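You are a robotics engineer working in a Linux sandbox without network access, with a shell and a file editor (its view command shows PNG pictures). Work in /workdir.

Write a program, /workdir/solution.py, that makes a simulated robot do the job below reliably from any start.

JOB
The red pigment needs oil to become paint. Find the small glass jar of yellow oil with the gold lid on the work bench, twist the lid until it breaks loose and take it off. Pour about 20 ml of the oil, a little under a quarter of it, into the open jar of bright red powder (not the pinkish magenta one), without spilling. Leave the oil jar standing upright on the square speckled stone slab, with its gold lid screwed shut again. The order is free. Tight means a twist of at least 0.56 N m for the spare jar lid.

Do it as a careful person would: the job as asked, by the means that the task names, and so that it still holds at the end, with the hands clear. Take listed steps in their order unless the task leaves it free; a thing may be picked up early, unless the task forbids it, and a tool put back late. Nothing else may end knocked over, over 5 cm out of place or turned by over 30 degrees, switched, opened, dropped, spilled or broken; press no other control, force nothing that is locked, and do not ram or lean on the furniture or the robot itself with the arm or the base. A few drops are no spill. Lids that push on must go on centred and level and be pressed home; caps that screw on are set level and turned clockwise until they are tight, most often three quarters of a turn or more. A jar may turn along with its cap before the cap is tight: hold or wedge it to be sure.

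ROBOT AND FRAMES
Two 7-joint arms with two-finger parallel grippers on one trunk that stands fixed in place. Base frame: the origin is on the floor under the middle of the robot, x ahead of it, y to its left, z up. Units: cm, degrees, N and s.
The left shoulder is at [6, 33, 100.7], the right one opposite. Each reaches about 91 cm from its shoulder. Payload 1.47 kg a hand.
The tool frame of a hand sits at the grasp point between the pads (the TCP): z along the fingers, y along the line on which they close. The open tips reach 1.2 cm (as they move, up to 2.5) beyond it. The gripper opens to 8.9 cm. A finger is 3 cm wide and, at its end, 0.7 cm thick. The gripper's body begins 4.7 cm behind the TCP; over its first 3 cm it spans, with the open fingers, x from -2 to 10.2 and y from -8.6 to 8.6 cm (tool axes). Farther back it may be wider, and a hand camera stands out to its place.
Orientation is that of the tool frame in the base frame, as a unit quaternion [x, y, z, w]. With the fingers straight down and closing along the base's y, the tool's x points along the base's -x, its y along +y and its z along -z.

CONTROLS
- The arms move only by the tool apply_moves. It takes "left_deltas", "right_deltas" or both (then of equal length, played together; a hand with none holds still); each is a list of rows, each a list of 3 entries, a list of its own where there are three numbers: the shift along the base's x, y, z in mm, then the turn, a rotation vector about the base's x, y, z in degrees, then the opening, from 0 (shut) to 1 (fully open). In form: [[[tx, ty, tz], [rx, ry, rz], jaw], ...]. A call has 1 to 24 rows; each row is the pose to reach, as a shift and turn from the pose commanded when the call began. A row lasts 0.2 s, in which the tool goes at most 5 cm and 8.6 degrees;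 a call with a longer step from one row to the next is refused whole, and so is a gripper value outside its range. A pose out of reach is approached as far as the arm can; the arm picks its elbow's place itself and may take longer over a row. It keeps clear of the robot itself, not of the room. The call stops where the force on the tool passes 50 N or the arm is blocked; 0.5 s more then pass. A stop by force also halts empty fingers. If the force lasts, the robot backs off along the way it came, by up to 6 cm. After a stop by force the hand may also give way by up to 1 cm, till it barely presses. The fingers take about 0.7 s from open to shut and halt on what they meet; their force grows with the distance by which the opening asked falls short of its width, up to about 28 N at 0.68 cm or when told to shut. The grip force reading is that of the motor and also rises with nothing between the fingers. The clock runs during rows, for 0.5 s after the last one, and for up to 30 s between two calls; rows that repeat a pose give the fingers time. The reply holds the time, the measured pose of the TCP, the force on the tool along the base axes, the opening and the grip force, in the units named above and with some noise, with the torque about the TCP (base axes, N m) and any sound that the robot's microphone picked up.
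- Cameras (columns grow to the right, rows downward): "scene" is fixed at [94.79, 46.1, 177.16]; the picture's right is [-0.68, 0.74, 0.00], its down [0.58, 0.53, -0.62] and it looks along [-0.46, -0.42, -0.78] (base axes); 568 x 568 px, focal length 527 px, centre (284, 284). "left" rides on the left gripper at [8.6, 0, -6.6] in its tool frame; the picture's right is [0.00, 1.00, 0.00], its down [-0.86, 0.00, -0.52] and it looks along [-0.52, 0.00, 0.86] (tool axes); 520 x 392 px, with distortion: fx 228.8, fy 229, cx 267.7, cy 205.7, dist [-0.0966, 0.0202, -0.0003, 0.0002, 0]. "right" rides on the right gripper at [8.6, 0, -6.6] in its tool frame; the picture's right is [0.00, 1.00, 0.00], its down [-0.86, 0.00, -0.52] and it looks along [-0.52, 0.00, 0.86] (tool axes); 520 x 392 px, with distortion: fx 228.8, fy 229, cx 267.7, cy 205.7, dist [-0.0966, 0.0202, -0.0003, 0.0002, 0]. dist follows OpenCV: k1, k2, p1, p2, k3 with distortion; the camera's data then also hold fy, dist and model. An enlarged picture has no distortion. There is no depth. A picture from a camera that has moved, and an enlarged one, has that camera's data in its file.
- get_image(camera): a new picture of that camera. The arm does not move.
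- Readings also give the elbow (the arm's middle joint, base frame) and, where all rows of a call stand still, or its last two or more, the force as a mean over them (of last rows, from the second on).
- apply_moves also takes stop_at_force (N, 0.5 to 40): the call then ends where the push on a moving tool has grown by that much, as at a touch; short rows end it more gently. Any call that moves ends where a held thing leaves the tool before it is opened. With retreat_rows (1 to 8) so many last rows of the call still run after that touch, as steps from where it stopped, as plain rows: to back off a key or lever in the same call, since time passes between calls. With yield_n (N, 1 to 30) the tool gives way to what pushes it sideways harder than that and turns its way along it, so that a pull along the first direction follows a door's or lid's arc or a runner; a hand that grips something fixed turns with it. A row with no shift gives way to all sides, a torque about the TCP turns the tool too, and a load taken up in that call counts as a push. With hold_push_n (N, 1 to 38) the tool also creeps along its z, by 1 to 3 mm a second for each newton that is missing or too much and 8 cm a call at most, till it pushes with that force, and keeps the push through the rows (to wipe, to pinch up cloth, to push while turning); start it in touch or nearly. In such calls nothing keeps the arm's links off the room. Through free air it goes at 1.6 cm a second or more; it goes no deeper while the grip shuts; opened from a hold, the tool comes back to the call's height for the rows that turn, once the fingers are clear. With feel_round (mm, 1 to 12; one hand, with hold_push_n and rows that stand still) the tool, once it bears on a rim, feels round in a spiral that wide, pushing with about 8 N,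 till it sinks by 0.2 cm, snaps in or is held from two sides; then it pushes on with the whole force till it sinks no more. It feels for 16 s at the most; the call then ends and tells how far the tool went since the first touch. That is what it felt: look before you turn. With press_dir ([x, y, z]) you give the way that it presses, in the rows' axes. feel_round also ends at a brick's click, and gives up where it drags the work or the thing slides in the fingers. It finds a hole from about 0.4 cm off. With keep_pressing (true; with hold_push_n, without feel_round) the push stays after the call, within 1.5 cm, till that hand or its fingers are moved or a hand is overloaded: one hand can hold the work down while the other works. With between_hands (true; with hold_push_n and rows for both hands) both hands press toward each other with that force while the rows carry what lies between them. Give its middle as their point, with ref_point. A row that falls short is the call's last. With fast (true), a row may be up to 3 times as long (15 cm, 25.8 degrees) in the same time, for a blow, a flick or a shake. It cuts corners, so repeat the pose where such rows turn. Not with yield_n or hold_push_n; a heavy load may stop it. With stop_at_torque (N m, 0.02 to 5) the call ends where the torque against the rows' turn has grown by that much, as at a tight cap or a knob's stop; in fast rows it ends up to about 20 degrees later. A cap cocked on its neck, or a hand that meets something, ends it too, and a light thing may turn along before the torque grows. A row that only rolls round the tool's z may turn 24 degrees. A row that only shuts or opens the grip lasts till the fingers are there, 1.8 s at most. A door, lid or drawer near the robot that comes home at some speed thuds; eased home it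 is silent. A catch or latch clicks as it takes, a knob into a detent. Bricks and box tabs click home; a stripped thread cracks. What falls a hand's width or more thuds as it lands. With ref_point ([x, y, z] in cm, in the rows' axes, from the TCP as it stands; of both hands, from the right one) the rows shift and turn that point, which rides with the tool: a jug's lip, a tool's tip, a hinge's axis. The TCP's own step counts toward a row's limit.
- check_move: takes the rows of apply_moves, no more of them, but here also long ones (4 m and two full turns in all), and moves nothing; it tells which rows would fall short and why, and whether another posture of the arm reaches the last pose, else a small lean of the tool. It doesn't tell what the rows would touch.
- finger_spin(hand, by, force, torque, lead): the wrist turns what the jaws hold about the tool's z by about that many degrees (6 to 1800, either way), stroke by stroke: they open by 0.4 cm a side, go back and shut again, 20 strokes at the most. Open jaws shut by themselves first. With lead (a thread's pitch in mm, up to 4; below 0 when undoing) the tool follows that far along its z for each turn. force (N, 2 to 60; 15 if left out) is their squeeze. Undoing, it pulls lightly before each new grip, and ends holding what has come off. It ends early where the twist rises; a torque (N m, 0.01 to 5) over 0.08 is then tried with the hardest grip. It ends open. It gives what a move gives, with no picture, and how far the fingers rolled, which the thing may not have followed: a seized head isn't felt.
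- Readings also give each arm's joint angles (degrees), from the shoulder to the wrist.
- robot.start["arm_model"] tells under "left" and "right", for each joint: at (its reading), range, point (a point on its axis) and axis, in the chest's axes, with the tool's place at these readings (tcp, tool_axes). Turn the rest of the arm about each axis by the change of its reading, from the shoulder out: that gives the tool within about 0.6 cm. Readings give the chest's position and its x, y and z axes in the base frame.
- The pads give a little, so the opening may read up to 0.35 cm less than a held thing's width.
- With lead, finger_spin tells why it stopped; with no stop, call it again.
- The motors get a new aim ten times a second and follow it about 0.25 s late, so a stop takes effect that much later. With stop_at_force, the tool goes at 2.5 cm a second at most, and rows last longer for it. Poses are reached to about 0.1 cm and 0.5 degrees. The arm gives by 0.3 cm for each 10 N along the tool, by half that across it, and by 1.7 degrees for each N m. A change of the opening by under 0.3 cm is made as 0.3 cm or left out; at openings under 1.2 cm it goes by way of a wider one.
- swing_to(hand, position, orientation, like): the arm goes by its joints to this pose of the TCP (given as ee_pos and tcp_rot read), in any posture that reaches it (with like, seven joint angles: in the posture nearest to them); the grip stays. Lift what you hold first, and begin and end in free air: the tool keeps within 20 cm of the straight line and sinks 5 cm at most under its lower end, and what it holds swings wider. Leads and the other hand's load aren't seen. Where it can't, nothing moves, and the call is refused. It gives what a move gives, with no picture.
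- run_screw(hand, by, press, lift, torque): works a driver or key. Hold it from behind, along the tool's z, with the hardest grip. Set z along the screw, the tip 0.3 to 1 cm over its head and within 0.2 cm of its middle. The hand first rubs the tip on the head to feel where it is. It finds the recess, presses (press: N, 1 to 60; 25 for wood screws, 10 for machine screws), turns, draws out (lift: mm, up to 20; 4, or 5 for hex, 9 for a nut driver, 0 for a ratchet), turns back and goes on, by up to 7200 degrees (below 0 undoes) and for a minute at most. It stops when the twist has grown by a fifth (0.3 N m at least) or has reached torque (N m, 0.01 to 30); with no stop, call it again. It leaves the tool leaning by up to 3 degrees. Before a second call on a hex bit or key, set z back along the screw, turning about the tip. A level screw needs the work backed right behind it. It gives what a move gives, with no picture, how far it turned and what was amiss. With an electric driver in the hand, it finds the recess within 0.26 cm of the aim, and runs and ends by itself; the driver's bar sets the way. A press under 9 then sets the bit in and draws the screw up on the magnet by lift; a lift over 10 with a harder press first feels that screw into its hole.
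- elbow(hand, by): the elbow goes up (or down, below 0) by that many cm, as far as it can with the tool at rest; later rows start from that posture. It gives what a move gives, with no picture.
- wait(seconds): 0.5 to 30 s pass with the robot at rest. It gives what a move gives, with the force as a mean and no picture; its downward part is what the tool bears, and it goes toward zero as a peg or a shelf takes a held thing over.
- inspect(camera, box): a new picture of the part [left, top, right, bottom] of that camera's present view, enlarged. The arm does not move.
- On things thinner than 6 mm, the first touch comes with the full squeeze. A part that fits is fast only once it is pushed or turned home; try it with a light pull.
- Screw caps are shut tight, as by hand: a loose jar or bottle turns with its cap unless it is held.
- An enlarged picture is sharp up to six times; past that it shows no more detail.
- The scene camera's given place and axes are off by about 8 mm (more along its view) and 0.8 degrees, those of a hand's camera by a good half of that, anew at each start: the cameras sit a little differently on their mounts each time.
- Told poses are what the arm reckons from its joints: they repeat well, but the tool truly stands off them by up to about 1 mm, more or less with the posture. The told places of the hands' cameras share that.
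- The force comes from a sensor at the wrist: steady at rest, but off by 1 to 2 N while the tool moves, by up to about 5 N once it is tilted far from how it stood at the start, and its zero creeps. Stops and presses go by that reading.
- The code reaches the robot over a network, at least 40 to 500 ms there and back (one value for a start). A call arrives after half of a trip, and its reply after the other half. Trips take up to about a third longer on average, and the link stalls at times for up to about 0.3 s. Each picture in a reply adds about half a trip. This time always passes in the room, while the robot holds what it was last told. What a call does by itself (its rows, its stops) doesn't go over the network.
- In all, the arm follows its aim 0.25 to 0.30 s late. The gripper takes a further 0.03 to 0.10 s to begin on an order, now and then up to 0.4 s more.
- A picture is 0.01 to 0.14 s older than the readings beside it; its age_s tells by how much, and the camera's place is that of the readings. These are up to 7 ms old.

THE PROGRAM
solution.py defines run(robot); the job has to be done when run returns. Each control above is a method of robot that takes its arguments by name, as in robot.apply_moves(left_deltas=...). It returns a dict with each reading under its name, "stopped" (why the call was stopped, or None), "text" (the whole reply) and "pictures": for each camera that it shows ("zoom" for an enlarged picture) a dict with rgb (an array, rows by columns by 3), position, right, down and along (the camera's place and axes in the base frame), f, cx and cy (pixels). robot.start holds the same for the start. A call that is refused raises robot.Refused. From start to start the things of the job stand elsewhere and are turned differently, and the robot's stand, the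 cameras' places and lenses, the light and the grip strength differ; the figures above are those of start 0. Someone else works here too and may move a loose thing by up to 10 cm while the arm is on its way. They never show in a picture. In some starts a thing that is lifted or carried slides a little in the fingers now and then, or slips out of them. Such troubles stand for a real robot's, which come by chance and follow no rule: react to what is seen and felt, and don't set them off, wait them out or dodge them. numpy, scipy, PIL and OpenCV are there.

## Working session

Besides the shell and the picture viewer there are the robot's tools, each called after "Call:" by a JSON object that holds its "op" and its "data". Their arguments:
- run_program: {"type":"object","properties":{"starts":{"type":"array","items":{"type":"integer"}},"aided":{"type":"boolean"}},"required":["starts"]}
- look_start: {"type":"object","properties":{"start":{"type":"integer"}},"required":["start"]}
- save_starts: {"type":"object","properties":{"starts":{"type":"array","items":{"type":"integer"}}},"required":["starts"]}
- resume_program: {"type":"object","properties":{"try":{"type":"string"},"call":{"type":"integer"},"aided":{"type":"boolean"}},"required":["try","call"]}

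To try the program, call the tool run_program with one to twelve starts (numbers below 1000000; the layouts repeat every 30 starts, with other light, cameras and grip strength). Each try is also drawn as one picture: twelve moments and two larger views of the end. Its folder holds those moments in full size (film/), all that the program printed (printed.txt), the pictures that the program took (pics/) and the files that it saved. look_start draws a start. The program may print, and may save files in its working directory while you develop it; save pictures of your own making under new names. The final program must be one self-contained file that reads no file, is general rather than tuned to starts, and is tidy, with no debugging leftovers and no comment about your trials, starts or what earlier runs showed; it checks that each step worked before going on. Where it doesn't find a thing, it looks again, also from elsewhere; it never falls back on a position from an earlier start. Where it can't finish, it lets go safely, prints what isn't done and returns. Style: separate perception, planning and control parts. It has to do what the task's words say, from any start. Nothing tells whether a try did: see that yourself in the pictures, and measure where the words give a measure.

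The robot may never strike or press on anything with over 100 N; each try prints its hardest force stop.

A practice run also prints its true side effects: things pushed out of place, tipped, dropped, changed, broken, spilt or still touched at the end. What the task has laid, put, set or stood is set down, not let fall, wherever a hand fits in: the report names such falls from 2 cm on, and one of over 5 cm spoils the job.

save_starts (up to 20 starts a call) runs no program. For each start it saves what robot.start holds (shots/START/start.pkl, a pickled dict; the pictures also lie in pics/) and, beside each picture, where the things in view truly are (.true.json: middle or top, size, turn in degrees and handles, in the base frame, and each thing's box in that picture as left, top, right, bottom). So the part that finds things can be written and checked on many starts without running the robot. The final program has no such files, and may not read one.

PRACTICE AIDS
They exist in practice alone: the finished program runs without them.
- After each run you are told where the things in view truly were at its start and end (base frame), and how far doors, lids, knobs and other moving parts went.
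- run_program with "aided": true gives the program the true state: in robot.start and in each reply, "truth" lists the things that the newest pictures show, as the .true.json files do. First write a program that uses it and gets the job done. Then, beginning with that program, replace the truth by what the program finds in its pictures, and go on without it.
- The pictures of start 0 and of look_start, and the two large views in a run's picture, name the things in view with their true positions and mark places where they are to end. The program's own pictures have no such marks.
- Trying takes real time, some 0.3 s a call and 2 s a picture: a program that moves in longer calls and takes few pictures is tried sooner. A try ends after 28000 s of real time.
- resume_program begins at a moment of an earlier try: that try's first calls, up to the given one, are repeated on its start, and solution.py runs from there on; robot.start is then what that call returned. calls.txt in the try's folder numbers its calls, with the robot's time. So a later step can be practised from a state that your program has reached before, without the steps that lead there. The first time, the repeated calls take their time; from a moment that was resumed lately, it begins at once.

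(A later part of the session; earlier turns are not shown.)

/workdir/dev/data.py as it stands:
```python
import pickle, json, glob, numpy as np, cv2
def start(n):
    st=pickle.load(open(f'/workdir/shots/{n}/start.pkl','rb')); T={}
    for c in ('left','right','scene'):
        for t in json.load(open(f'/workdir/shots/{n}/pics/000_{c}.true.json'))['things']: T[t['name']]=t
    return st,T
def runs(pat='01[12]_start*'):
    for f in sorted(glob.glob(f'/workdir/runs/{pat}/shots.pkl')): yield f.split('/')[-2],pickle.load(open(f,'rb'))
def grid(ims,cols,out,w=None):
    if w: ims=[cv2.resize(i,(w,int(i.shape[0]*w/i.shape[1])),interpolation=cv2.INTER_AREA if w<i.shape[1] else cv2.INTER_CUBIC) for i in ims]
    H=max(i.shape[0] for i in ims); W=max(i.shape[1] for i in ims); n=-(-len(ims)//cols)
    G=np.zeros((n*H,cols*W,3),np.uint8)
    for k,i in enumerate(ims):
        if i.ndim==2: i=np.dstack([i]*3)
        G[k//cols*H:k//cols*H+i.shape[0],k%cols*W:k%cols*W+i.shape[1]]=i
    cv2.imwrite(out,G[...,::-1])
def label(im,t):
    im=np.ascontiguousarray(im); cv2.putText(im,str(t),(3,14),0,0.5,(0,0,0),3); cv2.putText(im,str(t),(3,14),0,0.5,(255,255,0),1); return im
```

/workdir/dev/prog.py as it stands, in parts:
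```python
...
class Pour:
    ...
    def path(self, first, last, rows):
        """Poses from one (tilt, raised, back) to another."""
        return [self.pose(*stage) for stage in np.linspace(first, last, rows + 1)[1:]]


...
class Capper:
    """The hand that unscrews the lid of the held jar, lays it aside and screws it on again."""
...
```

Call:
{"op": "run_program", "data": {"starts": [23,31,39,30,32,33,34,35,36,37,38,40], "aided": true}}

```text
start 23: the program ran to its end; ended at 276 s after 206 calls; force stops 0; side effects: none; picture: runs/021_start23/film.png
truly, at the start (base frame, cm): spare jar middle [43.5, -9.6, 90.3], turned -117.0 degrees; red pigment jar middle [46.9, -25.9, 91.7], turned 64.0 degrees; granite grinding slab middle [69.7, 29.6, 87.0], turned 93.0 degrees; spare jar lid middle [43.5, -9.6, 94.3], turned -117.0 degrees
truly, at the end (base frame, cm): spare jar middle [69.6, 29.0, 92.3], turned -75.0 degrees; red pigment jar middle [46.9, -25.9, 91.7], turned 64.0 degrees; granite grinding slab middle [69.7, 29.6, 87.0], turned 93.0 degrees; spare jar lid middle [69.6, 29.0, 96.3], turned -11.0 degrees; left hot plate heat dial middle [84.9, 37.5, 90.3], turned to 210.0 degrees (shut 210.0, open 0.0); right hot plate heat dial middle [84.9, 17.5, 90.3], turned to 210.0 degrees (shut 210.0, open 0.0); porcelain muller middle [58.5, 46.0, 91.1], turned -90.0 degrees; pigment spoon middle [65.0, 12.5, 86.7], turned 5.0 degrees; dish of linseed oil middle [69.5, 46.5, 87.5], turned -90.0 degrees; water bath pan middle [92.7, 33.0, 97.6], turned -140.0 degrees; open empty jar middle [80.5, 53.0, 90.3], turned -90.0 degrees; hot plate middle [97.5, 27.5, 90.2], turned -90.0 degrees; weighing dish middle [45.0, 44.0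, 87.5], turned -90.0 degrees; navy jar lid middle [68.4, -1.9, 86.5], turned -90.0 degrees; blue-stained jar lid middle [75.5, -2.6, 86.5], turned 90.0 degrees; red-stained jar lid middle [64.7, -13.8, 86.5], turned 90.0 degrees
truly, parts that move: right hot plate heat dial turns from 210 (shut) to 0 (open) degrees: 210 at the start, 210 to 210 on the way, 210 at the end; left hot plate heat dial turns from 210 (shut) to 0 (open) degrees: 210 at the start, 210 to 210 on the way, 210 at the end
Poured 21.5 ml of oil so far.
All steps are done.
END calls 206 sim 274.1 real 889 pics 75 {'get_image': 122, 'swing_to': 42, 'apply_moves': 598, 'inspect': 14, 'check_move': 8, 'wait': 94}

start 31: the program ran to its end; ended at 253 s after 210 calls; force stops 0; side effects: none; picture: runs/021_start31/film.png
truly, at the start (base frame, cm): spare jar middle [55.2, -9.1, 90.3], turned 23.0 degrees; red pigment jar middle [46.6, -25.0, 91.7], turned -180.0 degrees; granite grinding slab middle [62.0, 34.6, 87.0], turned -5.0 degrees; spare jar lid middle [55.2, -9.1, 94.3], turned 23.0 degrees
truly, at the end (base frame, cm): spare jar middle [62.0, 32.8, 92.3], turned 76.0 degrees; red pigment jar middle [46.6, -25.0, 91.7], turned -180.0 degrees; granite grinding slab middle [62.0, 34.6, 87.0], turned -5.0 degrees; spare jar lid middle [62.0, 32.8, 96.3], turned 134.0 degrees; porcelain muller middle [58.5, 51.0, 91.1], turned -90.0 degrees; pigment spoon middle [65.0, 17.5, 86.7], turned 5.0 degrees; dish of linseed oil middle [69.5, 51.5, 87.5], turned -90.0 degrees; left hot plate heat dial middle [84.9, 42.5, 90.3], turned to 210.0 degrees (shut 210.0, open 0.0); right hot plate heat dial middle [84.9, 22.5, 90.3], turned to 210.0 degrees (shut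 210.0, open 0.0); weighing dish middle [45.0, 49.0, 87.5], turned -90.0 degrees; water bath pan middle [92.7, 38.0, 97.6], turned -140.0 degrees; open empty jar middle [80.5, 58.0, 90.3], turned -90.0 degrees; navy jar lid middle [68.4, 3.1, 86.5], turned -90.0 degrees; hot plate middle [97.5, 32.5, 90.2], turned -90.0 degrees; red-stained jar lid middle [64.7, -8.8, 86.5], turned 90.0 degrees; blue-stained jar lid middle [75.5, 2.4, 86.5], turned 90.0 degrees
truly, parts that move: right hot plate heat dial turns from 210 (shut) to 0 (open) degrees: 210 at the start, 210 to 210 on the way, 210 at the end; left hot plate heat dial turns from 210 (shut) to 0 (open) degrees: 210 at the start, 210 to 210 on the way, 210 at the end
Poured 20.9 ml of oil so far.
All steps are done.
END calls 210 sim 251.4 real 871 pics 73 {'get_image': 119, 'swing_to': 36, 'apply_moves': 589, 'inspect': 11, 'check_move': 7, 'wait': 99}

start 39: the program ran to its end; ended at 221 s after 170 calls; force stops 0; side effects: none; picture: runs/021_start39/film.png
truly, at the start (base frame, cm): spare jar middle [32.6, -28.0, 90.3], turned -20.0 degrees; red pigment jar middle [46.0, -19.7, 91.7], turned 167.0 degrees; granite grinding slab middle [70.2, 24.2, 87.0], turned 78.0 degrees; spare jar lid middle [32.6, -28.0, 94.3], turned -20.0 degrees
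truly, at the end (base frame, cm): spare jar middle [44.2, 4.1, 90.3], turned 14.0 degrees; red pigment jar middle [46.0, -19.7, 91.7], turned 167.0 degrees; granite grinding slab middle [70.2, 24.2, 87.0], turned 78.0 degrees; spare jar lid middle [44.2, 4.1, 94.3], turned 69.0 degrees; pigment spoon middle [65.0, 7.5, 86.7], turned 5.0 degrees; navy jar lid middle [68.4, -6.9, 86.5], turned -90.0 degrees; red-stained jar lid middle [64.7, -18.8, 86.5], turned 90.0 degrees; violet-stained jar lid middle [72.1, -13.2, 86.5], turned 90.0 degrees; blue-stained jar lid middle [75.5, -7.6, 86.5], turned 90.0 degrees; violet pigment jar middle [72.0, -20.8, 91.7], turned -90.0 degrees; weighing dish middle [45.0, 39.0, 87.5], turned -90.0 degrees; blue pigment jar middle [79.2, -12.8, 90.3], turned -90.0 degrees; typed paper slip middle [78.0, -19.1, 86.0], its own corners [[78.4, -17.4, 86.0], [77.1, -20.5, 86.0], [77.6, -20.7, 86.0], [78.9, -17.6, 86.0]], 100% lying open; porcelain muller middle [58.5, 41.0, 91.1], turned -90.0 degrees; right hot plate heat dial middle [84.9, 12.5, 90.3], turned to 210.0 degrees (shut 210.0, open 0.0); pencil middle [67.1, -34.2, 86.3], turned 157.0 degrees
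truly, parts that move: right hot plate heat dial turns from 210 (shut) to 0 (open) degrees: 210 at the start, 210 to 210 on the way, 210 at the end; left hot plate heat dial turns from 210 (shut) to 0 (open) degrees: 210 at the start, 210 to 210 on the way, 210 at the end
Poured 20.7 ml of oil so far.
Stopped: the right hand stopped short: the pose is out of reach.
Not done: stand the jar on the slab.
END calls 170 sim 220.7 real 718 pics 59 {'get_image': 89, 'swing_to': 23, 'apply_moves': 492, 'inspect': 12, 'check_move': 2, 'wait': 92}

start 30: the program ran to its end; ended at 275 s after 220 calls; force stops 0; side effects: none; picture: runs/021_start30/film.png
truly, at the start (base frame, cm): spare jar middle [43.3, -22.9, 90.3], turned 86.0 degrees; red pigment jar middle [56.4, -28.1, 91.7], turned -155.0 degrees; granite grinding slab middle [73.1, 33.5, 87.0], turned -175.0 degrees; spare jar lid middle [43.3, -22.9, 94.3], turned 86.0 degrees
truly, at the end (base frame, cm): spare jar middle [72.0, 33.0, 92.3], turned 149.0 degrees; red pigment jar middle [56.4, -28.1, 91.7], turned -155.0 degrees; granite grinding slab middle [73.1, 33.5, 87.0], turned -175.0 degrees; spare jar lid middle [72.0, 33.0, 96.3], turned -147.0 degrees; porcelain muller middle [63.5, 51.0, 91.1], turned -90.0 degrees; pigment spoon middle [70.0, 17.5, 86.7], turned 5.0 degrees; left hot plate heat dial middle [89.9, 42.5, 90.3], turned to 210.0 degrees (shut 210.0, open 0.0); right hot plate heat dial middle [89.9, 22.5, 90.3], turned to 210.0 degrees (shut 210.0, open 0.0); dish of linseed oil middle [74.5, 51.5, 87.5], turned -90.0 degrees; water bath pan middle [97.7, 38.0, 97.6], turned -140.0 degrees; weighing dish middle [50.0, 49.0, 87.5], turned -90.0 degrees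; open empty jar middle [85.5, 58.0, 90.3], turned -90.0 degrees; hot plate middle [102.5, 32.5, 90.2], turned -90.0 degrees; navy jar lid middle [73.4, 3.1, 86.5], turned -90.0 degrees; blue-stained jar lid middle [80.5, 2.4, 86.5], turned 90.0 degrees; mug of ochre chips middle [73.0, 70.0, 90.0], turned 110.0 degrees
truly, parts that move: right hot plate heat dial turns from 210 (shut) to 0 (open) degrees: 210 at the start, 210 to 210 on the way, 210 at the end; left hot plate heat dial turns from 210 (shut) to 0 (open) degrees: 210 at the start, 210 to 210 on the way, 210 at the end
Poured 20.0 ml of oil so far.
All steps are done.
END calls 220 sim 273.9 real 835 pics 83 {'get_image': 112, 'swing_to': 28, 'apply_moves': 592, 'inspect': 10, 'check_move': 1, 'wait': 78}

start 32: the program ran to its end; ended at 366 s after 210 calls; force stops 0; side effects: none; picture: runs/021_start32/film.png
truly, at the start (base frame, cm): spare jar middle [46.6, -9.0, 90.3], turned -36.0 degrees; red pigment jar middle [73.2, -18.3, 91.7], turned -90.0 degrees; granite grinding slab middle [68.7, 34.3, 87.0], turned -173.0 degrees; spare jar lid middle [46.6, -9.0, 94.3], turned -36.0 degrees
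truly, at the end (base frame, cm): spare jar middle [68.9, 34.1, 92.3], turned 10.0 degrees; red pigment jar middle [73.2, -18.3, 91.7], turned -90.0 degrees; granite grinding slab middle [68.7, 34.3, 87.0], turned -173.0 degrees; spare jar lid middle [68.9, 34.1, 96.3], turned 72.0 degrees; porcelain muller middle [63.5, 51.0, 91.1], turned -90.0 degrees; pigment spoon middle [70.0, 17.5, 86.7], turned 5.0 degrees; dish of linseed oil middle [74.5, 51.5, 87.5], turned -90.0 degrees; left hot plate heat dial middle [89.9, 42.5, 90.3], turned to 210.0 degrees (shut 210.0, open 0.0); right hot plate heat dial middle [89.9, 22.5, 90.3], turned to 210.0 degrees (shut 210.0, open 0.0); weighing dish middle [50.0, 49.0, 87.5], turned -90.0 degrees; water bath pan middle [97.7, 38.0, 97.6], turned -140.0 degrees; open empty jar middle [85.5, 58.0, 90.3], turned -90.0 degrees; hot plate middle [102.5, 32.5, 90.2], turned -90.0 degrees; navy jar lid middle [73.4, 3.1, 86.5], turned -90.0 degrees; mug of ochre chips middle [73.0, 70.0, 90.0], turned 110.0 degrees; blue-stained jar lid middle [80.5, 2.4, 86.5], turned 90.0 degrees
truly, parts that move: right hot plate heat dial turns from 210 (shut) to 0 (open) degrees: 210 at the start, 210 to 210 on the way, 210 at the end; left hot plate heat dial turns from 210 (shut) to 0 (open) degrees: 210 at the start, 210 to 210 on the way, 210 at the end
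Poured 20.0 ml of oil so far.
All steps are done.
END calls 210 sim 362.0 real 1051 pics 79 {'get_image': 183, 'swing_to': 39, 'apply_moves': 709, 'inspect': 18, 'check_move': 4, 'wait': 88}

start 33: the program ran to its end; ended at 336 s after 241 calls; force stops 0; side effects: none; picture: runs/021_start33/film.png
truly, at the start (base frame, cm): spare jar middle [57.4, -35.3, 90.3], turned 57.0 degrees; red pigment jar middle [84.8, -40.5, 91.7], turned 111.0 degrees; granite grinding slab middle [71.5, 28.5, 87.0], turned -87.0 degrees; spare jar lid middle [57.4, -35.3, 94.3], turned 57.0 degrees
truly, at the end (base frame, cm): spare jar middle [72.8, 28.9, 92.3], turned 125.0 degrees; red pigment jar middle [84.8, -40.5, 91.7], turned 111.0 degrees; granite grinding slab middle [71.5, 28.5, 87.0], turned -87.0 degrees; spare jar lid middle [72.8, 28.9, 96.3], turned -163.0 degrees; porcelain muller middle [63.5, 46.0, 91.1], turned -90.0 degrees; pigment spoon middle [70.0, 12.5, 86.7], turned 5.0 degrees; left hot plate heat dial middle [89.9, 37.5, 90.3], turned to 210.0 degrees (shut 210.0, open 0.0); dish of linseed oil middle [74.5, 46.5, 87.5], turned -90.0 degrees; right hot plate heat dial middle [89.9, 17.5, 90.3], turned to 210.0 degrees (shut 210.0, open 0.0); weighing dish middle [50.0, 44.0, 87.5], turned -90.0 degrees; water bath pan middle [97.7, 33.0, 97.6], turned -140.0 degrees; open empty jar middle [85.5, 53.0, 90.3], turned -90.0 degrees; hot plate middle [102.5, 27.5, 90.2], turned -90.0 degrees; navy jar lid middle [73.4, -1.9, 86.5], turned -90.0 degrees; mug of ochre chips middle [73.0, 65.0, 90.0], turned 110.0 degrees; blue-stained jar lid middle [80.5, -2.6, 86.5], turned 90.0 degrees
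truly, parts that move: right hot plate heat dial turns from 210 (shut) to 0 (open) degrees: 210 at the start, 210 to 210 on the way, 210 at the end; left hot plate heat dial turns from 210 (shut) to 0 (open) degrees: 210 at the start, 210 to 210 on the way, 210 at the end
Poured 21.9 ml of oil so far.
All steps are done.
END calls 241 sim 334.1 real 1057 pics 92 {'get_image': 151, 'swing_to': 31, 'apply_moves': 753, 'inspect': 15, 'check_move': 3, 'wait': 91}

start 34: the program ran to its end; ended at 280 s after 225 calls; force stops 0; side effects: none; picture: runs/021_start34/film.png
truly, at the start (base frame, cm): spare jar middle [43.0, -23.0, 90.3], turned -12.0 degrees; red pigment jar middle [63.2, -23.3, 91.7], turned -90.0 degrees; granite grinding slab middle [63.2, 28.2, 87.0], turned 174.0 degrees; spare jar lid middle [43.0, -23.0, 94.3], turned -12.0 degrees
truly, at the end (base frame, cm): spare jar middle [63.0, 28.9, 92.3], turned 47.0 degrees; red pigment jar middle [63.2, -23.3, 91.7], turned -90.0 degrees; granite grinding slab middle [63.2, 28.2, 87.0], turned 174.0 degrees; spare jar lid middle [63.0, 28.9, 96.3], turned 105.0 degrees; left hot plate heat dial middle [79.9, 37.5, 90.3], turned to 210.0 degrees (shut 210.0, open 0.0); porcelain muller middle [53.5, 46.0, 91.1], turned -90.0 degrees; right hot plate heat dial middle [79.9, 17.5, 90.3], turned to 210.0 degrees (shut 210.0, open 0.0); pigment spoon middle [60.0, 12.5, 86.7], turned 5.0 degrees; dish of linseed oil middle [64.5, 46.5, 87.5], turned -90.0 degrees; water bath pan middle [87.7, 33.1, 97.6], turned -140.0 degrees; open empty jar middle [75.5, 53.0, 90.3], turned -90.0 degrees; red-stained jar lid middle [59.7, -13.8, 86.5], turned 90.0 degrees; hot plate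 middle [92.5, 27.5, 90.2], turned -90.0 degrees; weighing dish middle [40.0, 44.0, 87.5], turned -90.0 degrees; violet pigment jar middle [67.0, -15.8, 91.7], turned -90.0 degrees; dried dye root middle [70.6, -28.3, 95.1], turned -115.0 degrees
truly, parts that move: right hot plate heat dial turns from 210 (shut) to 0 (open) degrees: 210 at the start, 210 to 210 on the way, 210 at the end; left hot plate heat dial turns from 210 (shut) to 0 (open) degrees: 210 at the start, 210 to 210 on the way, 210 at the end
Poured 22.8 ml of oil so far.
All steps are done.
END calls 225 sim 278.5 real 906 pics 85 {'get_image': 118, 'swing_to': 33, 'apply_moves': 636, 'inspect': 13, 'check_move': 1, 'wait': 93}

start 35: the program ran to its end; ended at 326 s after 228 calls; force stops 0; side effects: none; picture: runs/021_start35/film.png
truly, at the start (base frame, cm): spare jar middle [51.5, -8.1, 90.3], turned 126.0 degrees; red pigment jar middle [73.2, -23.3, 91.7], turned -90.0 degrees; granite grinding slab middle [51.6, 27.7, 87.0], turned -178.0 degrees; spare jar lid middle [51.5, -8.1, 94.3], turned 126.0 degrees
truly, at the end (base frame, cm): spare jar middle [53.0, 28.5, 92.3], turned 175.0 degrees; red pigment jar middle [73.2, -23.3, 91.7], turned -90.0 degrees; granite grinding slab middle [51.6, 27.7, 87.0], turned -178.0 degrees; spare jar lid middle [53.0, 28.5, 96.3], turned -128.0 degrees; weighing dish middle [50.0, 44.0, 87.5], turned -90.0 degrees; porcelain muller middle [63.5, 46.0, 91.1], turned -90.0 degrees; pigment spoon middle [70.0, 12.5, 86.7], turned 5.0 degrees; dish of linseed oil middle [74.5, 46.5, 87.5], turned -90.0 degrees; pestle middle [45.7, 62.9, 95.4], turned -34.0 degrees; mortar middle [48.6, 61.0, 90.5], turned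 -60.0 degrees; red-stained jar lid middle [69.7, -13.8, 86.5], turned 90.0 degrees; left hot plate heat dial middle [89.9, 37.5, 90.3], turned to 210.0 degrees (shut 210.0, open 0.0); right hot plate heat dial middle [89.9, 17.5, 90.3], turned to 210.0 degrees (shut 210.0, open 0.0); navy jar lid middle [73.4, -1.9, 86.5], turned -90.0 degrees
truly, parts that move: right hot plate heat dial turns from 210 (shut) to 0 (open) degrees: 210 at the start, 210 to 210 on the way, 210 at the end; left hot plate heat dial turns from 210 (shut) to 0 (open) degrees: 210 at the start, 210 to 210 on the way, 210 at the end
Poured 19.8 ml of oil so far.
All steps are done.
END calls 228 sim 323.1 real 1031 pics 86 {'get_image': 151, 'swing_to': 37, 'apply_moves': 718, 'inspect': 21, 'check_move': 2, 'wait': 90}

start 36: the program ran to its end; ended at 259 s after 210 calls; force stops 0; side effects: none; picture: runs/021_start36/film.png
truly, at the start (base frame, cm): spare jar middle [45.7, -20.9, 90.3], turned 4.0 degrees; red pigment jar middle [68.2, -18.3, 91.7], turned -90.0 degrees; granite grinding slab middle [51.4, 31.8, 87.0], turned -174.0 degrees; spare jar lid middle [45.7, -20.9, 94.3], turned 4.0 degrees
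truly, at the end (base frame, cm): spare jar middle [52.2, 31.1, 92.3], turned 63.0 degrees; red pigment jar middle [68.2, -18.3, 91.7], turned -90.0 degrees; granite grinding slab middle [51.4, 31.8, 87.0], turned -174.0 degrees; spare jar lid middle [52.2, 31.1, 96.3], turned 122.0 degrees; porcelain muller middle [58.5, 51.0, 91.1], turned -90.0 degrees; weighing dish middle [45.0, 49.0, 87.5], turned -90.0 degrees; pigment spoon middle [65.0, 17.5, 86.7], turned 5.0 degrees; dish of linseed oil middle [69.5, 51.5, 87.5], turned -90.0 degrees; right hot plate heat dial middle [84.9, 22.5, 90.3], turned to 210.0 degrees (shut 210.0, open 0.0); left hot plate heat dial middle [84.9, 42.5, 90.3], turned to 210.0 degrees (shut 210.0, open 0.0); red-stained jar lid middle [64.7, -8.8, 86.5], turned 90.0 degrees; navy jar lid middle [68.4, 3.1, 86.5], turned -90.0 degrees; mortar middle [43.6, 66.0, 90.5], turned -60.0 degrees; lilac tissue middle [64.9, -30.3, 86.0], its own corners [[62.7, -22.6, 86.0], [57.6, -33.5, 86.0], [67.1, -37.9, 86.0], [72.2, -27.1, 86.0]], 100% lying open; pestle middle [40.7, 67.9, 95.4], turned -34.0 degrees; pencil middle [67.1, -24.2, 86.3], turned 157.0 degrees
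truly, parts that move: right hot plate heat dial turns from 210 (shut) to 0 (open) degrees: 210 at the start, 210 to 210 on the way, 210 at the end; left hot plate heat dial turns from 210 (shut) to 0 (open) degrees: 210 at the start, 210 to 210 on the way, 210 at the end
Poured 19.1 ml of oil so far.
All steps are done.
END calls 210 sim 257.9 real 821 pics 80 {'get_image': 116, 'swing_to': 32, 'apply_moves': 563, 'inspect': 12, 'check_move': 1, 'wait': 85}

start 37: the program ran to its end; ended at 300 s after 224 calls; force stops 0; side effects: none; picture: runs/021_start37/film.png
truly, at the start (base frame, cm): spare jar middle [34.7, -10.2, 90.3], turned 8.0 degrees; red pigment jar middle [68.2, -28.3, 91.7], turned -90.0 degrees; granite grinding slab middle [65.4, 24.9, 87.0], turned -84.0 degrees; spare jar lid middle [34.7, -10.2, 94.3], turned 8.0 degrees; pigment spoon middle [65.0, 7.5, 86.7], turned 5.0 degrees; weighing dish middle [45.0, 39.0, 87.5], turned -90.0 degrees
truly, at the end (base frame, cm): spare jar middle [65.1, 23.9, 92.3], turned 41.0 degrees; red pigment jar middle [68.2, -28.3, 91.7], turned -90.0 degrees; granite grinding slab middle [65.4, 24.9, 87.0], turned -84.0 degrees; spare jar lid middle [65.1, 23.9, 96.3], turned 100.0 degrees; porcelain muller middle [58.5, 41.0, 91.1], turned -90.0 degrees; pigment spoon middle [65.0, 7.5, 86.7], turned 5.0 degrees; left hot plate heat dial middle [84.9, 32.5, 90.3], turned to 210.0 degrees (shut 210.0, open 0.0); dish of linseed oil middle [69.5, 41.5, 87.5], turned -90.0 degrees; right hot plate heat dial middle [84.9, 12.5, 90.3], turned to 210.0 degrees (shut 210.0, open 0.0); water bath pan middle [92.7, 28.0, 97.6], turned -140.0 degrees; weighing dish middle [45.0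, 39.0, 87.5], turned -90.0 degrees; open empty jar middle [80.5, 48.0, 90.3], turned -90.0 degrees; hot plate middle [97.5, 22.5, 90.2], turned -90.0 degrees; red-stained jar lid middle [64.7, -18.8, 86.5], turned 90.0 degrees; navy jar lid middle [68.4, -6.9, 86.5], turned -90.0 degrees; mug of ochre chips middle [68.0, 60.0, 90.0], turned 110.0 degrees
truly, parts that move: right hot plate heat dial turns from 210 (shut) to 0 (open) degrees: 210 at the start, 210 to 210 on the way, 210 at the end; left hot plate heat dial turns from 210 (shut) to 0 (open) degrees: 210 at the start, 210 to 210 on the way, 210 at the end
Poured 20.9 ml of oil so far.
All steps are done.
END calls 224 sim 297.9 real 964 pics 85 {'get_image': 133, 'swing_to': 34, 'apply_moves': 679, 'inspect': 13, 'check_move': 1, 'wait': 91}

start 38: the program ran to its end; ended at 303 s after 224 calls; force stops 0; side effects: none; picture: runs/021_start38/film.png
truly, at the start (base frame, cm): spare jar middle [53.3, -9.4, 90.3], turned -14.0 degrees; red pigment jar middle [57.4, -34.1, 91.7], turned -96.0 degrees; granite grinding slab middle [67.1, 27.4, 87.0], turned -88.0 degrees; spare jar lid middle [53.3, -9.4, 94.3], turned -14.0 degrees
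truly, at the end (base frame, cm): spare jar middle [66.3, 27.1, 92.3], turned 21.0 degrees; red pigment jar middle [57.4, -34.1, 91.7], turned -96.0 degrees; granite grinding slab middle [67.1, 27.4, 87.0], turned -88.0 degrees; spare jar lid middle [66.3, 27.1, 96.3], turned 98.0 degrees; porcelain muller middle [63.5, 46.0, 91.1], turned -90.0 degrees; pigment spoon middle [70.0, 12.5, 86.7], turned 5.0 degrees; dish of linseed oil middle [74.5, 46.5, 87.5], turned -90.0 degrees; right hot plate heat dial middle [89.9, 17.5, 90.3], turned to 210.0 degrees (shut 210.0, open 0.0); left hot plate heat dial middle [89.9, 37.5, 90.3], turned to 210.0 degrees (shut 210.0, open 0.0); weighing dish middle [50.0, 44.0, 87.5], turned -90.0 degrees; water bath pan middle [97.7, 33.0, 97.6], turned -140.0 degrees; navy jar lid middle [73.4, -1.9, 86.5], turned -90.0 degrees; open empty jar middle [85.5, 53.0, 90.3], turned -90.0 degrees; blue-stained jar lid middle [80.5, -2.6, 86.5], turned 90.0 degrees; hot plate middle [102.5, 27.5, 90.2], turned -90.0 degrees; red-stained jar lid middle [69.7, -13.8, 86.5], turned 90.0 degrees
truly, parts that move: right hot plate heat dial turns from 210 (shut) to 0 (open) degrees: 210 at the start, 210 to 210 on the way, 210 at the end; left hot plate heat dial turns from 210 (shut) to 0 (open) degrees: 210 at the start, 210 to 210 on the way, 210 at the end
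Poured 20.3 ml of oil so far.
All steps are done.
END calls 224 sim 301.0 real 951 pics 86 {'get_image': 135, 'swing_to': 30, 'apply_moves': 667, 'inspect': 15, 'check_move': 1, 'wait': 90}

start 40: the program ran to its end; ended at 263 s after 187 calls; force stops 0; side effects: none; picture: runs/021_start40/film.png
truly, at the start (base frame, cm): spare jar middle [45.0, 5.3, 90.3], turned 4.0 degrees; red pigment jar middle [52.2, -38.9, 91.7], turned 159.0 degrees; granite grinding slab middle [69.3, 27.7, 87.0], turned 85.0 degrees; spare jar lid middle [45.0, 5.3, 94.3], turned 4.0 degrees; red-stained jar lid middle [64.7, -13.8, 86.5], turned 90.0 degrees; violet pigment jar middle [72.0, -15.8, 91.7], turned -90.0 degrees
truly, at the end (base frame, cm): spare jar middle [69.0, 27.4, 92.3], turned 33.0 degrees; red pigment jar middle [52.2, -38.9, 91.7], turned 159.0 degrees; granite grinding slab middle [69.3, 27.7, 87.0], turned 85.0 degrees; spare jar lid middle [69.0, 27.4, 96.3], turned 96.0 degrees; right hot plate heat dial middle [84.9, 17.5, 90.3], turned to 210.0 degrees (shut 210.0, open 0.0); left hot plate heat dial middle [84.9, 37.5, 90.3], turned to 210.0 degrees (shut 210.0, open 0.0); pigment spoon middle [65.0, 12.5, 86.7], turned 5.0 degrees; porcelain muller middle [58.5, 46.0, 91.1], turned -90.0 degrees; dish of linseed oil middle [69.5, 46.5, 87.5], turned -90.0 degrees; water bath pan middle [92.7, 33.0, 97.6], turned -140.0 degrees; hot plate middle [97.5, 27.5, 90.2], turned -90.0 degrees; open empty jar middle [80.5, 53.0, 90.3], turned -90.0 degrees; weighing dish middle [45.0, 44.0, 87.5], turned -90.0 degrees; navy jar lid middle [68.4, -1.9, 86.5], turned -90.0 degrees; blue-stained jar lid middle [75.5, -2.6,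 86.5], turned 90.0 degrees; red-stained jar lid middle [64.7, -13.8, 86.5], turned 90.0 degrees
truly, parts that move: right hot plate heat dial turns from 210 (shut) to 0 (open) degrees: 210 at the start, 210 to 210 on the way, 210 at the end; left hot plate heat dial turns from 210 (shut) to 0 (open) degrees: 210 at the start, 210 to 210 on the way, 210 at the end
Poured 19.1 ml of oil so far.
All steps are done.
END calls 187 sim 261.1 real 725 pics 68 {'get_image': 100, 'swing_to': 19, 'apply_moves': 508, 'inspect': 11, 'check_move': 1, 'wait': 77}
```

```bash
cd /workdir && tail -12 runs/021_start39/log.txt | cut -c1-330; tail -5 runs/021_start39/calls.txt | cut -c1-300; grep -h "take_hold" runs/02[01]_*/log.txt | grep Station | cut -c1-120; grep -c "SLIDE" runs/021_*/log.txt
```

```text
  [168] _lid_is_home -> True
[168 t=217.8] Holder.let_go
  [169] grip right 1 p [43.64  3.53 90.65] w 8.87 g 0.1 F [-0.2, -0.1, -1.0] T [0.08, -0.11, -0.03] J [  39    5    2  150  171   57 -176] lid [44.2, 4.1, 94.3] 69.0 0 jar [44.2  4.1 90.3] 14.0
     170 apply_moves ['right hand out of reach, approached as far as the arm can: row 2 (row 2: joint 7 at its end (1 is at the shoulder); short by 2.4 cm and 0.0 degrees)']
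Stopped: the right hand stopped short: the pose is out of reach.
[170 t=220.7] Job.let_go
[170 t=220.7] Carrier.let_go
[170 t=220.7] Carrier.let_go
[170 t=220.7] Capper.let_go
[170 t=220.7] Holder.let_go
Not done: stand the jar on the slab.
END calls 170 sim 220.7 real 718 pics 59 {'get_image': 89, 'swing_to': 23, 'apply_moves': 492, 'inspect': 12, 'check_move': 2, 'wait': 92}
166 216.6 s apply_moves
167 217.8 s apply_moves
168 217.9 s get_image
169 219.3 s apply_moves
170 220.7 s apply_moves
[32 t=32.7] Holder.take_hold Station(place=array([46.1 , -0.14]), azimuth=65)
[30 t=32.5] Holder.take_hold Station(place=array([46.11, -0.04]), azimuth=65)
[4 t=6.9] Holder.take_hold Station(place=array([44.28, -2.1 ]), azimuth=65)
[30 t=35.1] Holder.take_hold Station(place=array([46.03, -0.06]), azimuth=65)
[49 t=48.1] Holder.take_hold Station(place=array([45.91, -0.07]), azimuth=65)
[34 t=35.3] Holder.take_hold Station(place=array([46.12, -0.08]), azimuth=65)
[30 t=33.5] Holder.take_hold Station(place=array([46.06, -0.05]), azimuth=50)
[30 t=37.8] Holder.take_hold Station(place=array([46.04,  0.16]), azimuth=65)
[4 t=5.9] Holder.take_hold Station(place=array([47.64,  0.36]), azimuth=65)
[30 t=29.7] Holder.take_hold Station(place=array([46.  ,  0.01]), azimuth=65)
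[33 t=52.7] Holder.take_hold Station(place=array([42.01,  5.89]), azimuth=60)
[30 t=33.0] Holder.take_hold Station(place=array([46.06, -0.06]), azimuth=65)
[30 t=33.1] Holder.take_hold Station(place=array([45.98,  0.02]), azimuth=50)
[32 t=31.1] Holder.take_hold Station(place=array([46.01,  0.05]), azimuth=65)
[30 t=30.3] Holder.take_hold Station(place=array([45.98, -0.02]), azimuth=50)
[30 t=42.3] Holder.take_hold Station(place=array([46.1 ,  0.03]), azimuth=65)
[35 t=39.0] Holder.take_hold Station(place=array([46.05,  0.04]), azimuth=65)
[32 t=31.5] Holder.take_hold Station(place=array([46.  , -0.01]), azimuth=65)
[31 t=36.0] Holder.take_hold Station(place=array([46.17, -0.03]), azimuth=65)
[32 t=31.2] Holder.take_hold Station(place=array([45.9 ,  0.01]), azimuth=65)
[32 t=33.6] Holder.take_hold Station(place=array([46.01,  0.03]), azimuth=65)
[31 t=32.9] Holder.take_hold Station(place=array([46.1 ,  0.01]), azimuth=65)
[35 t=35.7] Holder.take_hold Station(place=array([44.  ,  4.06]), azimuth=50)
[4 t=5.2] Holder.take_hold Station(place=array([44.91,  4.99]), azimuth=65)
runs/021_start23/log.txt:0
runs/021_start30/log.txt:0
runs/021_start31/log.txt:0
runs/021_start32/log.txt:0
runs/021_start33/log.txt:2
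runs/021_start34/log.txt:5
runs/021_start35/log.txt:3
runs/021_start36/log.txt:0
runs/021_start37/log.txt:5
runs/021_start38/log.txt:3
runs/021_start39/log.txt:0
runs/021_start40/log.txt:0
```

```bash
cd /workdir && python - <<'E'
import sys; sys.path.insert(0,'dev')
from data import *
st,T=start(0)
for h in ('left','right'): print(h,[j['range'] for j in st['arm_model'][h]['joints']] if 'joints' in st['arm_model'][h] else st['arm_model'][h])
E
for s in 39 23 31 30; do echo $s; grep -h "grip right\|wait" runs/021_start$s/log.txt | sed 's/ w .* J / J /; s/ lid .*//' | cut -c1-120; done; grep -h "out of reach\|short by" runs/02[01]_*/log.txt | cut -c1-260
```

```text
left {'at': [32.31, -4.01, 6.66, 81.03, 0.46, 102.99, -140.87], 'range': [[-175.0, 175.0], [-116.0, 118.0], [-175.0, 175.0], [-3.0, 181.0], [-175.0, 175.0], [-95.0, 178.0], [-175.0, 175.0]], 'point': [[6.0, 33.0, 0.0], [6.0, 33.0, 0.0], [4.27, 34.09, 29.23], [8.34, 30.8, 29.59], [32.87, 10.81, 44.82], [32.87, 10.81, 44.82], [38.77, 6.03, 35.11]], 'axis': [[0.0, 0.0, -1.0], [0.5345, 0.8452, 0.0], [0.0591, -0.0374, -0.9976], [0.6286, 0.7777, 0.0081], [-0.7568, 0.6141, -0.2241], [0.63, 0.7766, 0.0004], [0.0003, -0.0007, 1.0]], 'slides': [False, False, False, False, False, False, False], 'tcp': [38.76, 6.04, 20.13], 'tool_axes': [[-1.0, -0.0013, 0.0003], [-0.0013, 1.0, 0.0007], [-0.0003, 0.0007, -1.0]]}
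right {'at': [76.72, -38.96, -26.56, 96.39, -18.61, 118.19, -133.56], 'range': [[-175.0, 175.0], [-116.0, 118.0], [-175.0, 175.0], [-3.0, 181.0], [-175.0, 175.0], [-95.0, 178.0], [-175.0, 175.0]], 'point': [[6.0, -33.0, 0.0], [6.0, -33.0, 0.0], [1.77, -50.93, 22.78], [4.89, -47.92, 25.73], [25.09, -30.26, 48.39], [25.09, -30.26, 48.39], [30.33, -24.75, 38.69]], 'axis': [[0.0, 0.0, 1.0], [-0.9732, 0.2298, 0.0], [-0.1445, -0.612, 0.7775], [-0.7907, 0.5439, 0.2812], [0.6074, 0.6387, 0.4724], [-0.7246, 0.6892, -0.0001], [0.0002, 0.0, -1.0]], 'slides': [False, False, False, False, False, False, False], 'tcp': [30.33, -24.75, 23.71], 'tool_axes': [[-1.0, 0.0002, -0.0002], [0.0002, 1.0, 0.0], [0.0002, 0.0, -1.0]]}
39
  [16] grip right 0 p [ 32.44 -27.91  92.12] J [ 10 -55   1 171   1  50  -1]
  [29] grip right 1 p [44.03  3.94 92.11] J [ 28   5  16 124  -2  36   2]
  [49] grip right 0 p [43.45  3.39 90.72] J [  42    4   -1  151  169   57 -175]
  [78] grip right 1 p [43.43  3.44 90.71] J [  42    4   -1  151  169   58 -175]
  [91] grip right 0 p [43.43  3.55 90.79] J [  41    4    0  150  169   57 -175]
  [118] wait 6 tilt 71.15 J [ 43 -46 -43 166 101  39 -74]
  [120] wait 1.5 tilt 45.01 J [ 40 -49 -34 166 101  33 -92]
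  [132] grip right 1 p [43.5   3.58 90.77] J [  39    5    2  150  169   57 -175]
  [144] grip right 0 p [43.54  3.56 90.68] J [  39    5    2  150  169   57 -176]
  [169] grip right 1 p [43.64  3.53 90.65] J [  39    5    2  150  171   57 -176]
END calls 170 sim 220.7 real 718 pics 59 {'get_image': 89, 'swing_to': 23, 'apply_moves': 492, 'inspect': 12, 'check_mov
23
  [16] grip right 0 p [43.51 -9.62 92.16] J [ 31 -11   1 142   0  34   1]
  [24] grip right 1 p [45.93 -0.02 92.22] J [ 34   3   6 126  -1  36   1]
  [45] grip right 0 p [45.44 -0.61 90.67] J [  34    4   -1  152  159   60 -172]
  [74] grip right 1 p [45.44 -0.62 90.68] J [  34    4   -1  152  159   59 -172]
  [85] grip right 0 p [45.46 -0.58 90.7 ] J [  33    4    0  152  160   60 -172]
  [115] wait 6 tilt 71.02 J [ 30 -42 -47 164  84  51 -65]
  [117] wait 1.5 tilt 44.82 J [ 29 -46 -41 164  83  45 -85]
  [127] grip right 1 p [45.48 -0.6  90.72] J [  28    3    5  152  160   59 -172]
  [138] grip right 0 p [45.4  -0.55 90.64] J [  27    3    6  152  160   59 -172]
  [165] grip right 1 p [45.49 -0.56 90.62] J [  27    4    6  153  162   59 -173]
END calls 206 sim 274.1 real 889 pics 75 {'get_image': 122, 'swing_to': 42, 'apply_moves': 598, 'inspect': 14, 'check_mo
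31
  [16] grip right 0 p [55.09 -9.16 92.15] J [ 34   8  -8 120   2  37  -2]
  [24] grip right 1 p [45.95 -0.   92.16] J [ 40   3  -1 126   0  36   0]
  [45] grip right 0 p [45.47 -0.58 90.66] J [  34    4   -1  152  160   60 -172]
  [76] grip right 1 p [45.45 -0.61 90.67] J [  34    4   -1  153  160   60 -172]
  [89] grip right 0 p [45.46 -0.58 90.76] J [  33    3    0  152  160   59 -172]
  [119] wait 6 tilt 70.61 J [ 35 -45 -49 165  85  46 -66]
  [121] wait 1.5 tilt 44.85 J [ 33 -50 -42 166  84  39 -85]
  [131] grip right 1 p [45.45 -0.51 90.78] J [  29    3    3  152  159   59 -172]
  [143] grip right 0 p [45.42 -0.42 90.67] J [  29    4    4  152  161   59 -173]
  [172] grip right 1 p [45.49 -0.45 90.65] J [  29    4    4  152  163   59 -174]
END calls 210 sim 251.4 real 871 pics 73 {'get_image': 119, 'swing_to': 36, 'apply_moves': 589, 'inspect': 11, 'check_mo
30
  [16] grip right 0 p [ 43.12 -22.92  92.08] J [ 14 -23   1 153   1  35  -1]
  [26] grip right 1 p [45.97 -0.05 92.11] J [ 27   3  13 127  -1  35   0]
  [47] grip right 0 p [45.71 -0.68 90.74] J [  20    7    4  148  133   63 -162]
  [79] grip right 1 p [45.71 -0.69 90.74] J [  20    7    4  148  133   63 -162]
  [92] grip right 0 p [45.69 -0.7  90.66] J [  20    7    4  148  133   64 -163]
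  [123] wait 6 tilt 70.86 J [ -4   5 -21 133  84  94 -67]
  [125] wait 1.5 tilt 45.13 J [ -4  -1 -20 134  83  89 -88]
  [141] grip right 1 p [45.81 -0.63 90.68] J [  22    7    2  148  134   64 -163]
  [153] grip right 0 p [45.77 -0.64 90.66] J [  21    8    2  148  133   64 -162]
  [179] grip right 1 p [45.78 -0.58 90.66] J [  22    7    2  148  135   64 -162]
END calls 220 sim 273.9 real 835 pics 83 {'get_image': 112, 'swing_to': 28, 'apply_moves': 592, 'inspect': 10, 'check_mo
     93 check_move ["right hand would fall short: row 3, 4 (row 3: the arm would meet the robot's body; short by 8.3 cm and 0.0 degrees; another posture of the arm reaches the last pose)"]
     94 check_move ["right hand would fall short: row 3, 4 (row 3: the arm would meet the robot's body; short by 5.3 cm and 0.0 degrees; another posture of the arm reaches the last pose)"]
     95 check_move ["right hand would fall short: row 3, 4 (row 3: the arm would meet the robot's body; short by 6.7 cm and 0.0 degrees; another posture of the arm reaches the last pose)"]
     96 check_move ["right hand would fall short: row 3 (row 3: the arm would meet the robot's body; short by 2.5 cm and 0.0 degrees; another posture of the arm reaches the last pose)"]
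     97 check_move ["right hand would fall short: row 3, 4 (row 3: the arm would meet the robot's body; short by 4.5 cm and 0.0 degrees; another posture of the arm reaches the last pose)"]
     98 check_move ["right hand would fall short: row 3, 4 (row 3: the arm would meet the robot's body; short by 6.7 cm and 0.0 degrees; another posture of the arm reaches the last pose)"]
     166 apply_moves ["right hand out of reach, approached as far as the arm can: row 2 (row 2: the arm would meet the robot's body; short by 0.9 cm and 0.0 degrees)"]
Stopped: the right hand stopped short: the pose is out of reach.
     88 check_move ["right hand would fall short: row 2, 3, 4 (row 2: the arm would meet the robot's body; short by 2.0 cm and 0.0 degrees; another posture of the arm reaches the last pose)"]
     89 check_move ["right hand would fall short: row 3, 4 (row 3: the arm would meet the robot's body; short by 5.4 cm and 0.0 degrees; another posture of the arm reaches the last pose)"]
     90 check_move ["right hand would fall short: row 3, 4 (row 3: the arm would meet the robot's body; short by 6.7 cm and 0.0 degrees; another posture of the arm reaches the last pose)"]
     91 check_move ["right hand would fall short: row 3 (row 3: the arm would meet the robot's body; short by 2.5 cm and 0.0 degrees; another posture of the arm reaches the last pose)"]
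     92 check_move ["right hand would fall short: row 3, 4 (row 3: the arm would meet the robot's body; short by 4.5 cm and 0.0 degrees; another posture of the arm reaches the last pose)"]
     93 check_move ['right hand would fall short: row 3, 4 (row 3: joint 4, 7 at its end (1 is at the shoulder); short by 5.4 cm and 0.0 degrees; another posture of the arm reaches the last pose)']
     92 check_move ["right hand would fall short: row 3, 4 (row 3: the arm would meet the robot's body; short by 5.3 cm and 0.0 degrees; another posture of the arm reaches the last pose)"]
     93 check_move ["right hand would fall short: row 3, 4 (row 3: the arm would meet the robot's body; short by 6.7 cm and 0.0 degrees; another posture of the arm reaches the last pose)"]
     94 check_move ["right hand would fall short: row 3, 4 (row 3: the arm would meet the robot's body; short by 4.5 cm and 0.0 degrees; another posture of the arm reaches the last pose)"]
     95 check_move ["right hand would fall short: row 3, 4 (row 3: the arm would meet the robot's body; short by 6.7 cm and 0.0 degrees; another posture of the arm reaches the last pose)"]
     96 check_move ["right hand would fall short: row 3 (row 3: the arm would meet the robot's body; short by 1.7 cm and 0.0 degrees; another posture of the arm reaches the last pose)"]
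     97 check_move ['right hand would fall short: row 3 (row 3: joint 4, 7 at its end (1 is at the shoulder); short by 2.2 cm and 0.0 degrees; another posture of the arm reaches the last pose)']
     98 check_move ['right hand would fall short: row 3, 4 (row 3: joint 4, 7 at its end (1 is at the shoulder); short by 4.8 cm and 0.0 degrees; another posture of the arm reaches the last pose)']
     115 check_move ['right hand would fall short: row 1, 2, 3, 4 (row 1: the arm is stretched; short by 0.8 cm and 0.0 degrees; no clear posture reaches the last pose from here; it does with the tool turned by [2.0, -1.0,']
     94 check_move ['right hand would fall short: row 3 (row 3: joint 4, 7 at its end (1 is at the shoulder); short by 3.3 cm and 0.0 degrees; another posture of the arm reaches the last pose)']
     170 apply_moves ['right hand out of reach, approached as far as the arm can: row 2 (row 2: joint 7 at its end (1 is at the shoulder); short by 2.4 cm and 0.0 degrees)']
Stopped: the right hand stopped short: the pose is out of reach.
```

```bash
cd /workdir && for s in 33 38; do sed -n '/Capper.screw_on/,/_lid_is_home ->/p' runs/021_start$s/log.txt | grep -v "^\[" | cut -c1-250; done; for f in runs/021_*/log.txt; do echo $f $(sed -n '/Capper._tighten/,/_lid_is_home/p' $f | grep -c "Capper._turn") $(grep "grip left 0 " $f | sed 's/.* g \([0-9.]*\) .*/\1/' | sort -n | tail -1); done
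```

```text
  [178] fit lid in _see_lid_lying at [48.27 17.9  86.45] err [-0.03  0.1  -0.05] lean 0.0 sup 0.97
  [182] grip left 0 p [48.26 17.91 88.09] w 6.2 g 27.5 F [1.1, -0.8, 2.3] T [0.04, 0.03, 0.0] J [ 20   2  -1 129   0  48 102] lid [48.3, 17.8, 86.5] -134.0 0 jar [45.9  0.  90.3] 91.0
  [185] fit lid in _lid_in_hand at [46.02 -0.09 97.53] err [ 0.02 -0.09 -0.17] lean 0.4 sup 0.84
    STOP 187 apply_moves stopped in row 14 (left hand): the force on the tool changed by as much as was asked; the commanded pose now lies on the row's lin
  [187] _seat -> True
  [189] grip left 0.84 p [46.03  0.07 95.99] w 7.49 g 0.0 F [0.2, 0.0, 0.0] T [0.0, 0.03, -0.02] J [ 25  10  15 106  -2  64  77] lid [45.9, 0.0, 94.4] 179.0 0 jar [45.9  0.  90.3] 91.0
  [194] grip left 0 p [45.94  0.05 95.8 ] w 6.07 g 27.7 F [-0.2, -0.3, 0.2] T [0.04, -0.01, 0.0] J [ 30  10  10 107  -2  64 141] lid [46.0, 0.0, 94.4] 179.0 0 jar [46.   0.  90.3] 91.0
    STOP 195 apply_moves stopped in row 5 (left hand): the torque grew by the amount asked; the commanded pose is now the measured one
  [195] _turn -> stopped in row 5 (left hand): the torque grew by the amount asked; the commanded pose is now the measured one
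  [195] _tighten -> True
  [196] grip left 1 p [45.98  0.06 95.75] w 8.88 g 0.1 F [0.1, -0.4, 0.1] T [0.06, 0.02, -0.01] J [ 28  10  12 107  -2  64 123] lid [46.0, 0.0, 94.3] 161.0 0 jar [46.   0.  90.3] 89.0
  [199] fit lid in lid_on_neck at [46.09 -0.01 94.26] err [ 0.09 -0.01 -0.04] lean 0.9 sup 0.85
  [199] _lid_is_home -> True
  [160] fit lid in _see_lid_lying at [44.52 17.85 86.43] err [-0.08 -0.15 -0.07] lean 0.0 sup 0.95
  [166] grip left 0 p [44.56 17.87 88.08] w 6.2 g 28.2 F [-0.6, 1.0, 2.5] T [-0.1, 0.01, 0.02] J [ 25  -4  -3 136   0  47 116] lid [44.6, 17.9, 86.5] 134.0 0 jar [46.  -0.3 90.3] -11.0
  [169] fit lid in _lid_in_hand at [45.98 -0.46 97.54] err [-0.02 -0.16 -0.16] lean 0.4 sup 0.84
    STOP 171 apply_moves stopped in row 14 (left hand): the force on the tool changed by as much as was asked; the commanded pose now lies on the row's lin
  [171] _seat -> True
  [173] grip left 0.84 p [45.94 -0.34 95.89] w 7.44 g 0.1 F [0.5, 0.2, 0.0] T [-0.03, 0.09, 0.0] J [ 27  10  14 106  -3  64  78] lid [46.0, -0.3, 94.4] 83.0 0 jar [46.  -0.3 90.3] -11.0
  [177] grip left 0 p [46.   -0.36 95.91] w 6.2 g 28.0 F [0.4, -0.4, -0.1] T [0.0, 0.01, 0.0] J [ 31  10   9 106  -2  64 141] lid [46.0, -0.3, 94.4] 83.0 0 jar [46.  -0.3 90.3] -11.0
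    STOP 178 apply_moves stopped in row 6 (left hand): the torque grew by the amount asked; the commanded pose is now the measured one
  [178] _turn -> stopped in row 6 (left hand): the torque grew by the amount asked; the commanded pose is now the measured one
  [178] _tighten -> True
  [179] grip left 1 p [46.09 -0.41 95.85] w 8.88 g 0.1 F [0.0, 0.4, 0.1] T [-0.06, 0.0, -0.01] J [ 30  11  10 106  -2  64 123] lid [46.1, -0.3, 94.3] 65.0 0 jar [46.1 -0.3 90.3] -13.0
  [182] fit lid in lid_on_neck at [46.05 -0.34 94.3 ] err [-0.05 -0.04 -0.  ] lean 1.0 sup 0.87
  [182] _lid_is_home -> True
runs/021_start23/log.txt 2 28.0
runs/021_start30/log.txt 2 28.1
runs/021_start31/log.txt 2 27.8
runs/021_start32/log.txt 2 28.5
runs/021_start33/log.txt 2 28.2
runs/021_start34/log.txt 2 28.6
runs/021_start35/log.txt 2 28.1
runs/021_start36/log.txt 2 28.3
runs/021_start37/log.txt 2 27.9
runs/021_start38/log.txt 2 28.2
runs/021_start39/log.txt 2 27.9
runs/021_start40/log.txt 2 27.9
```

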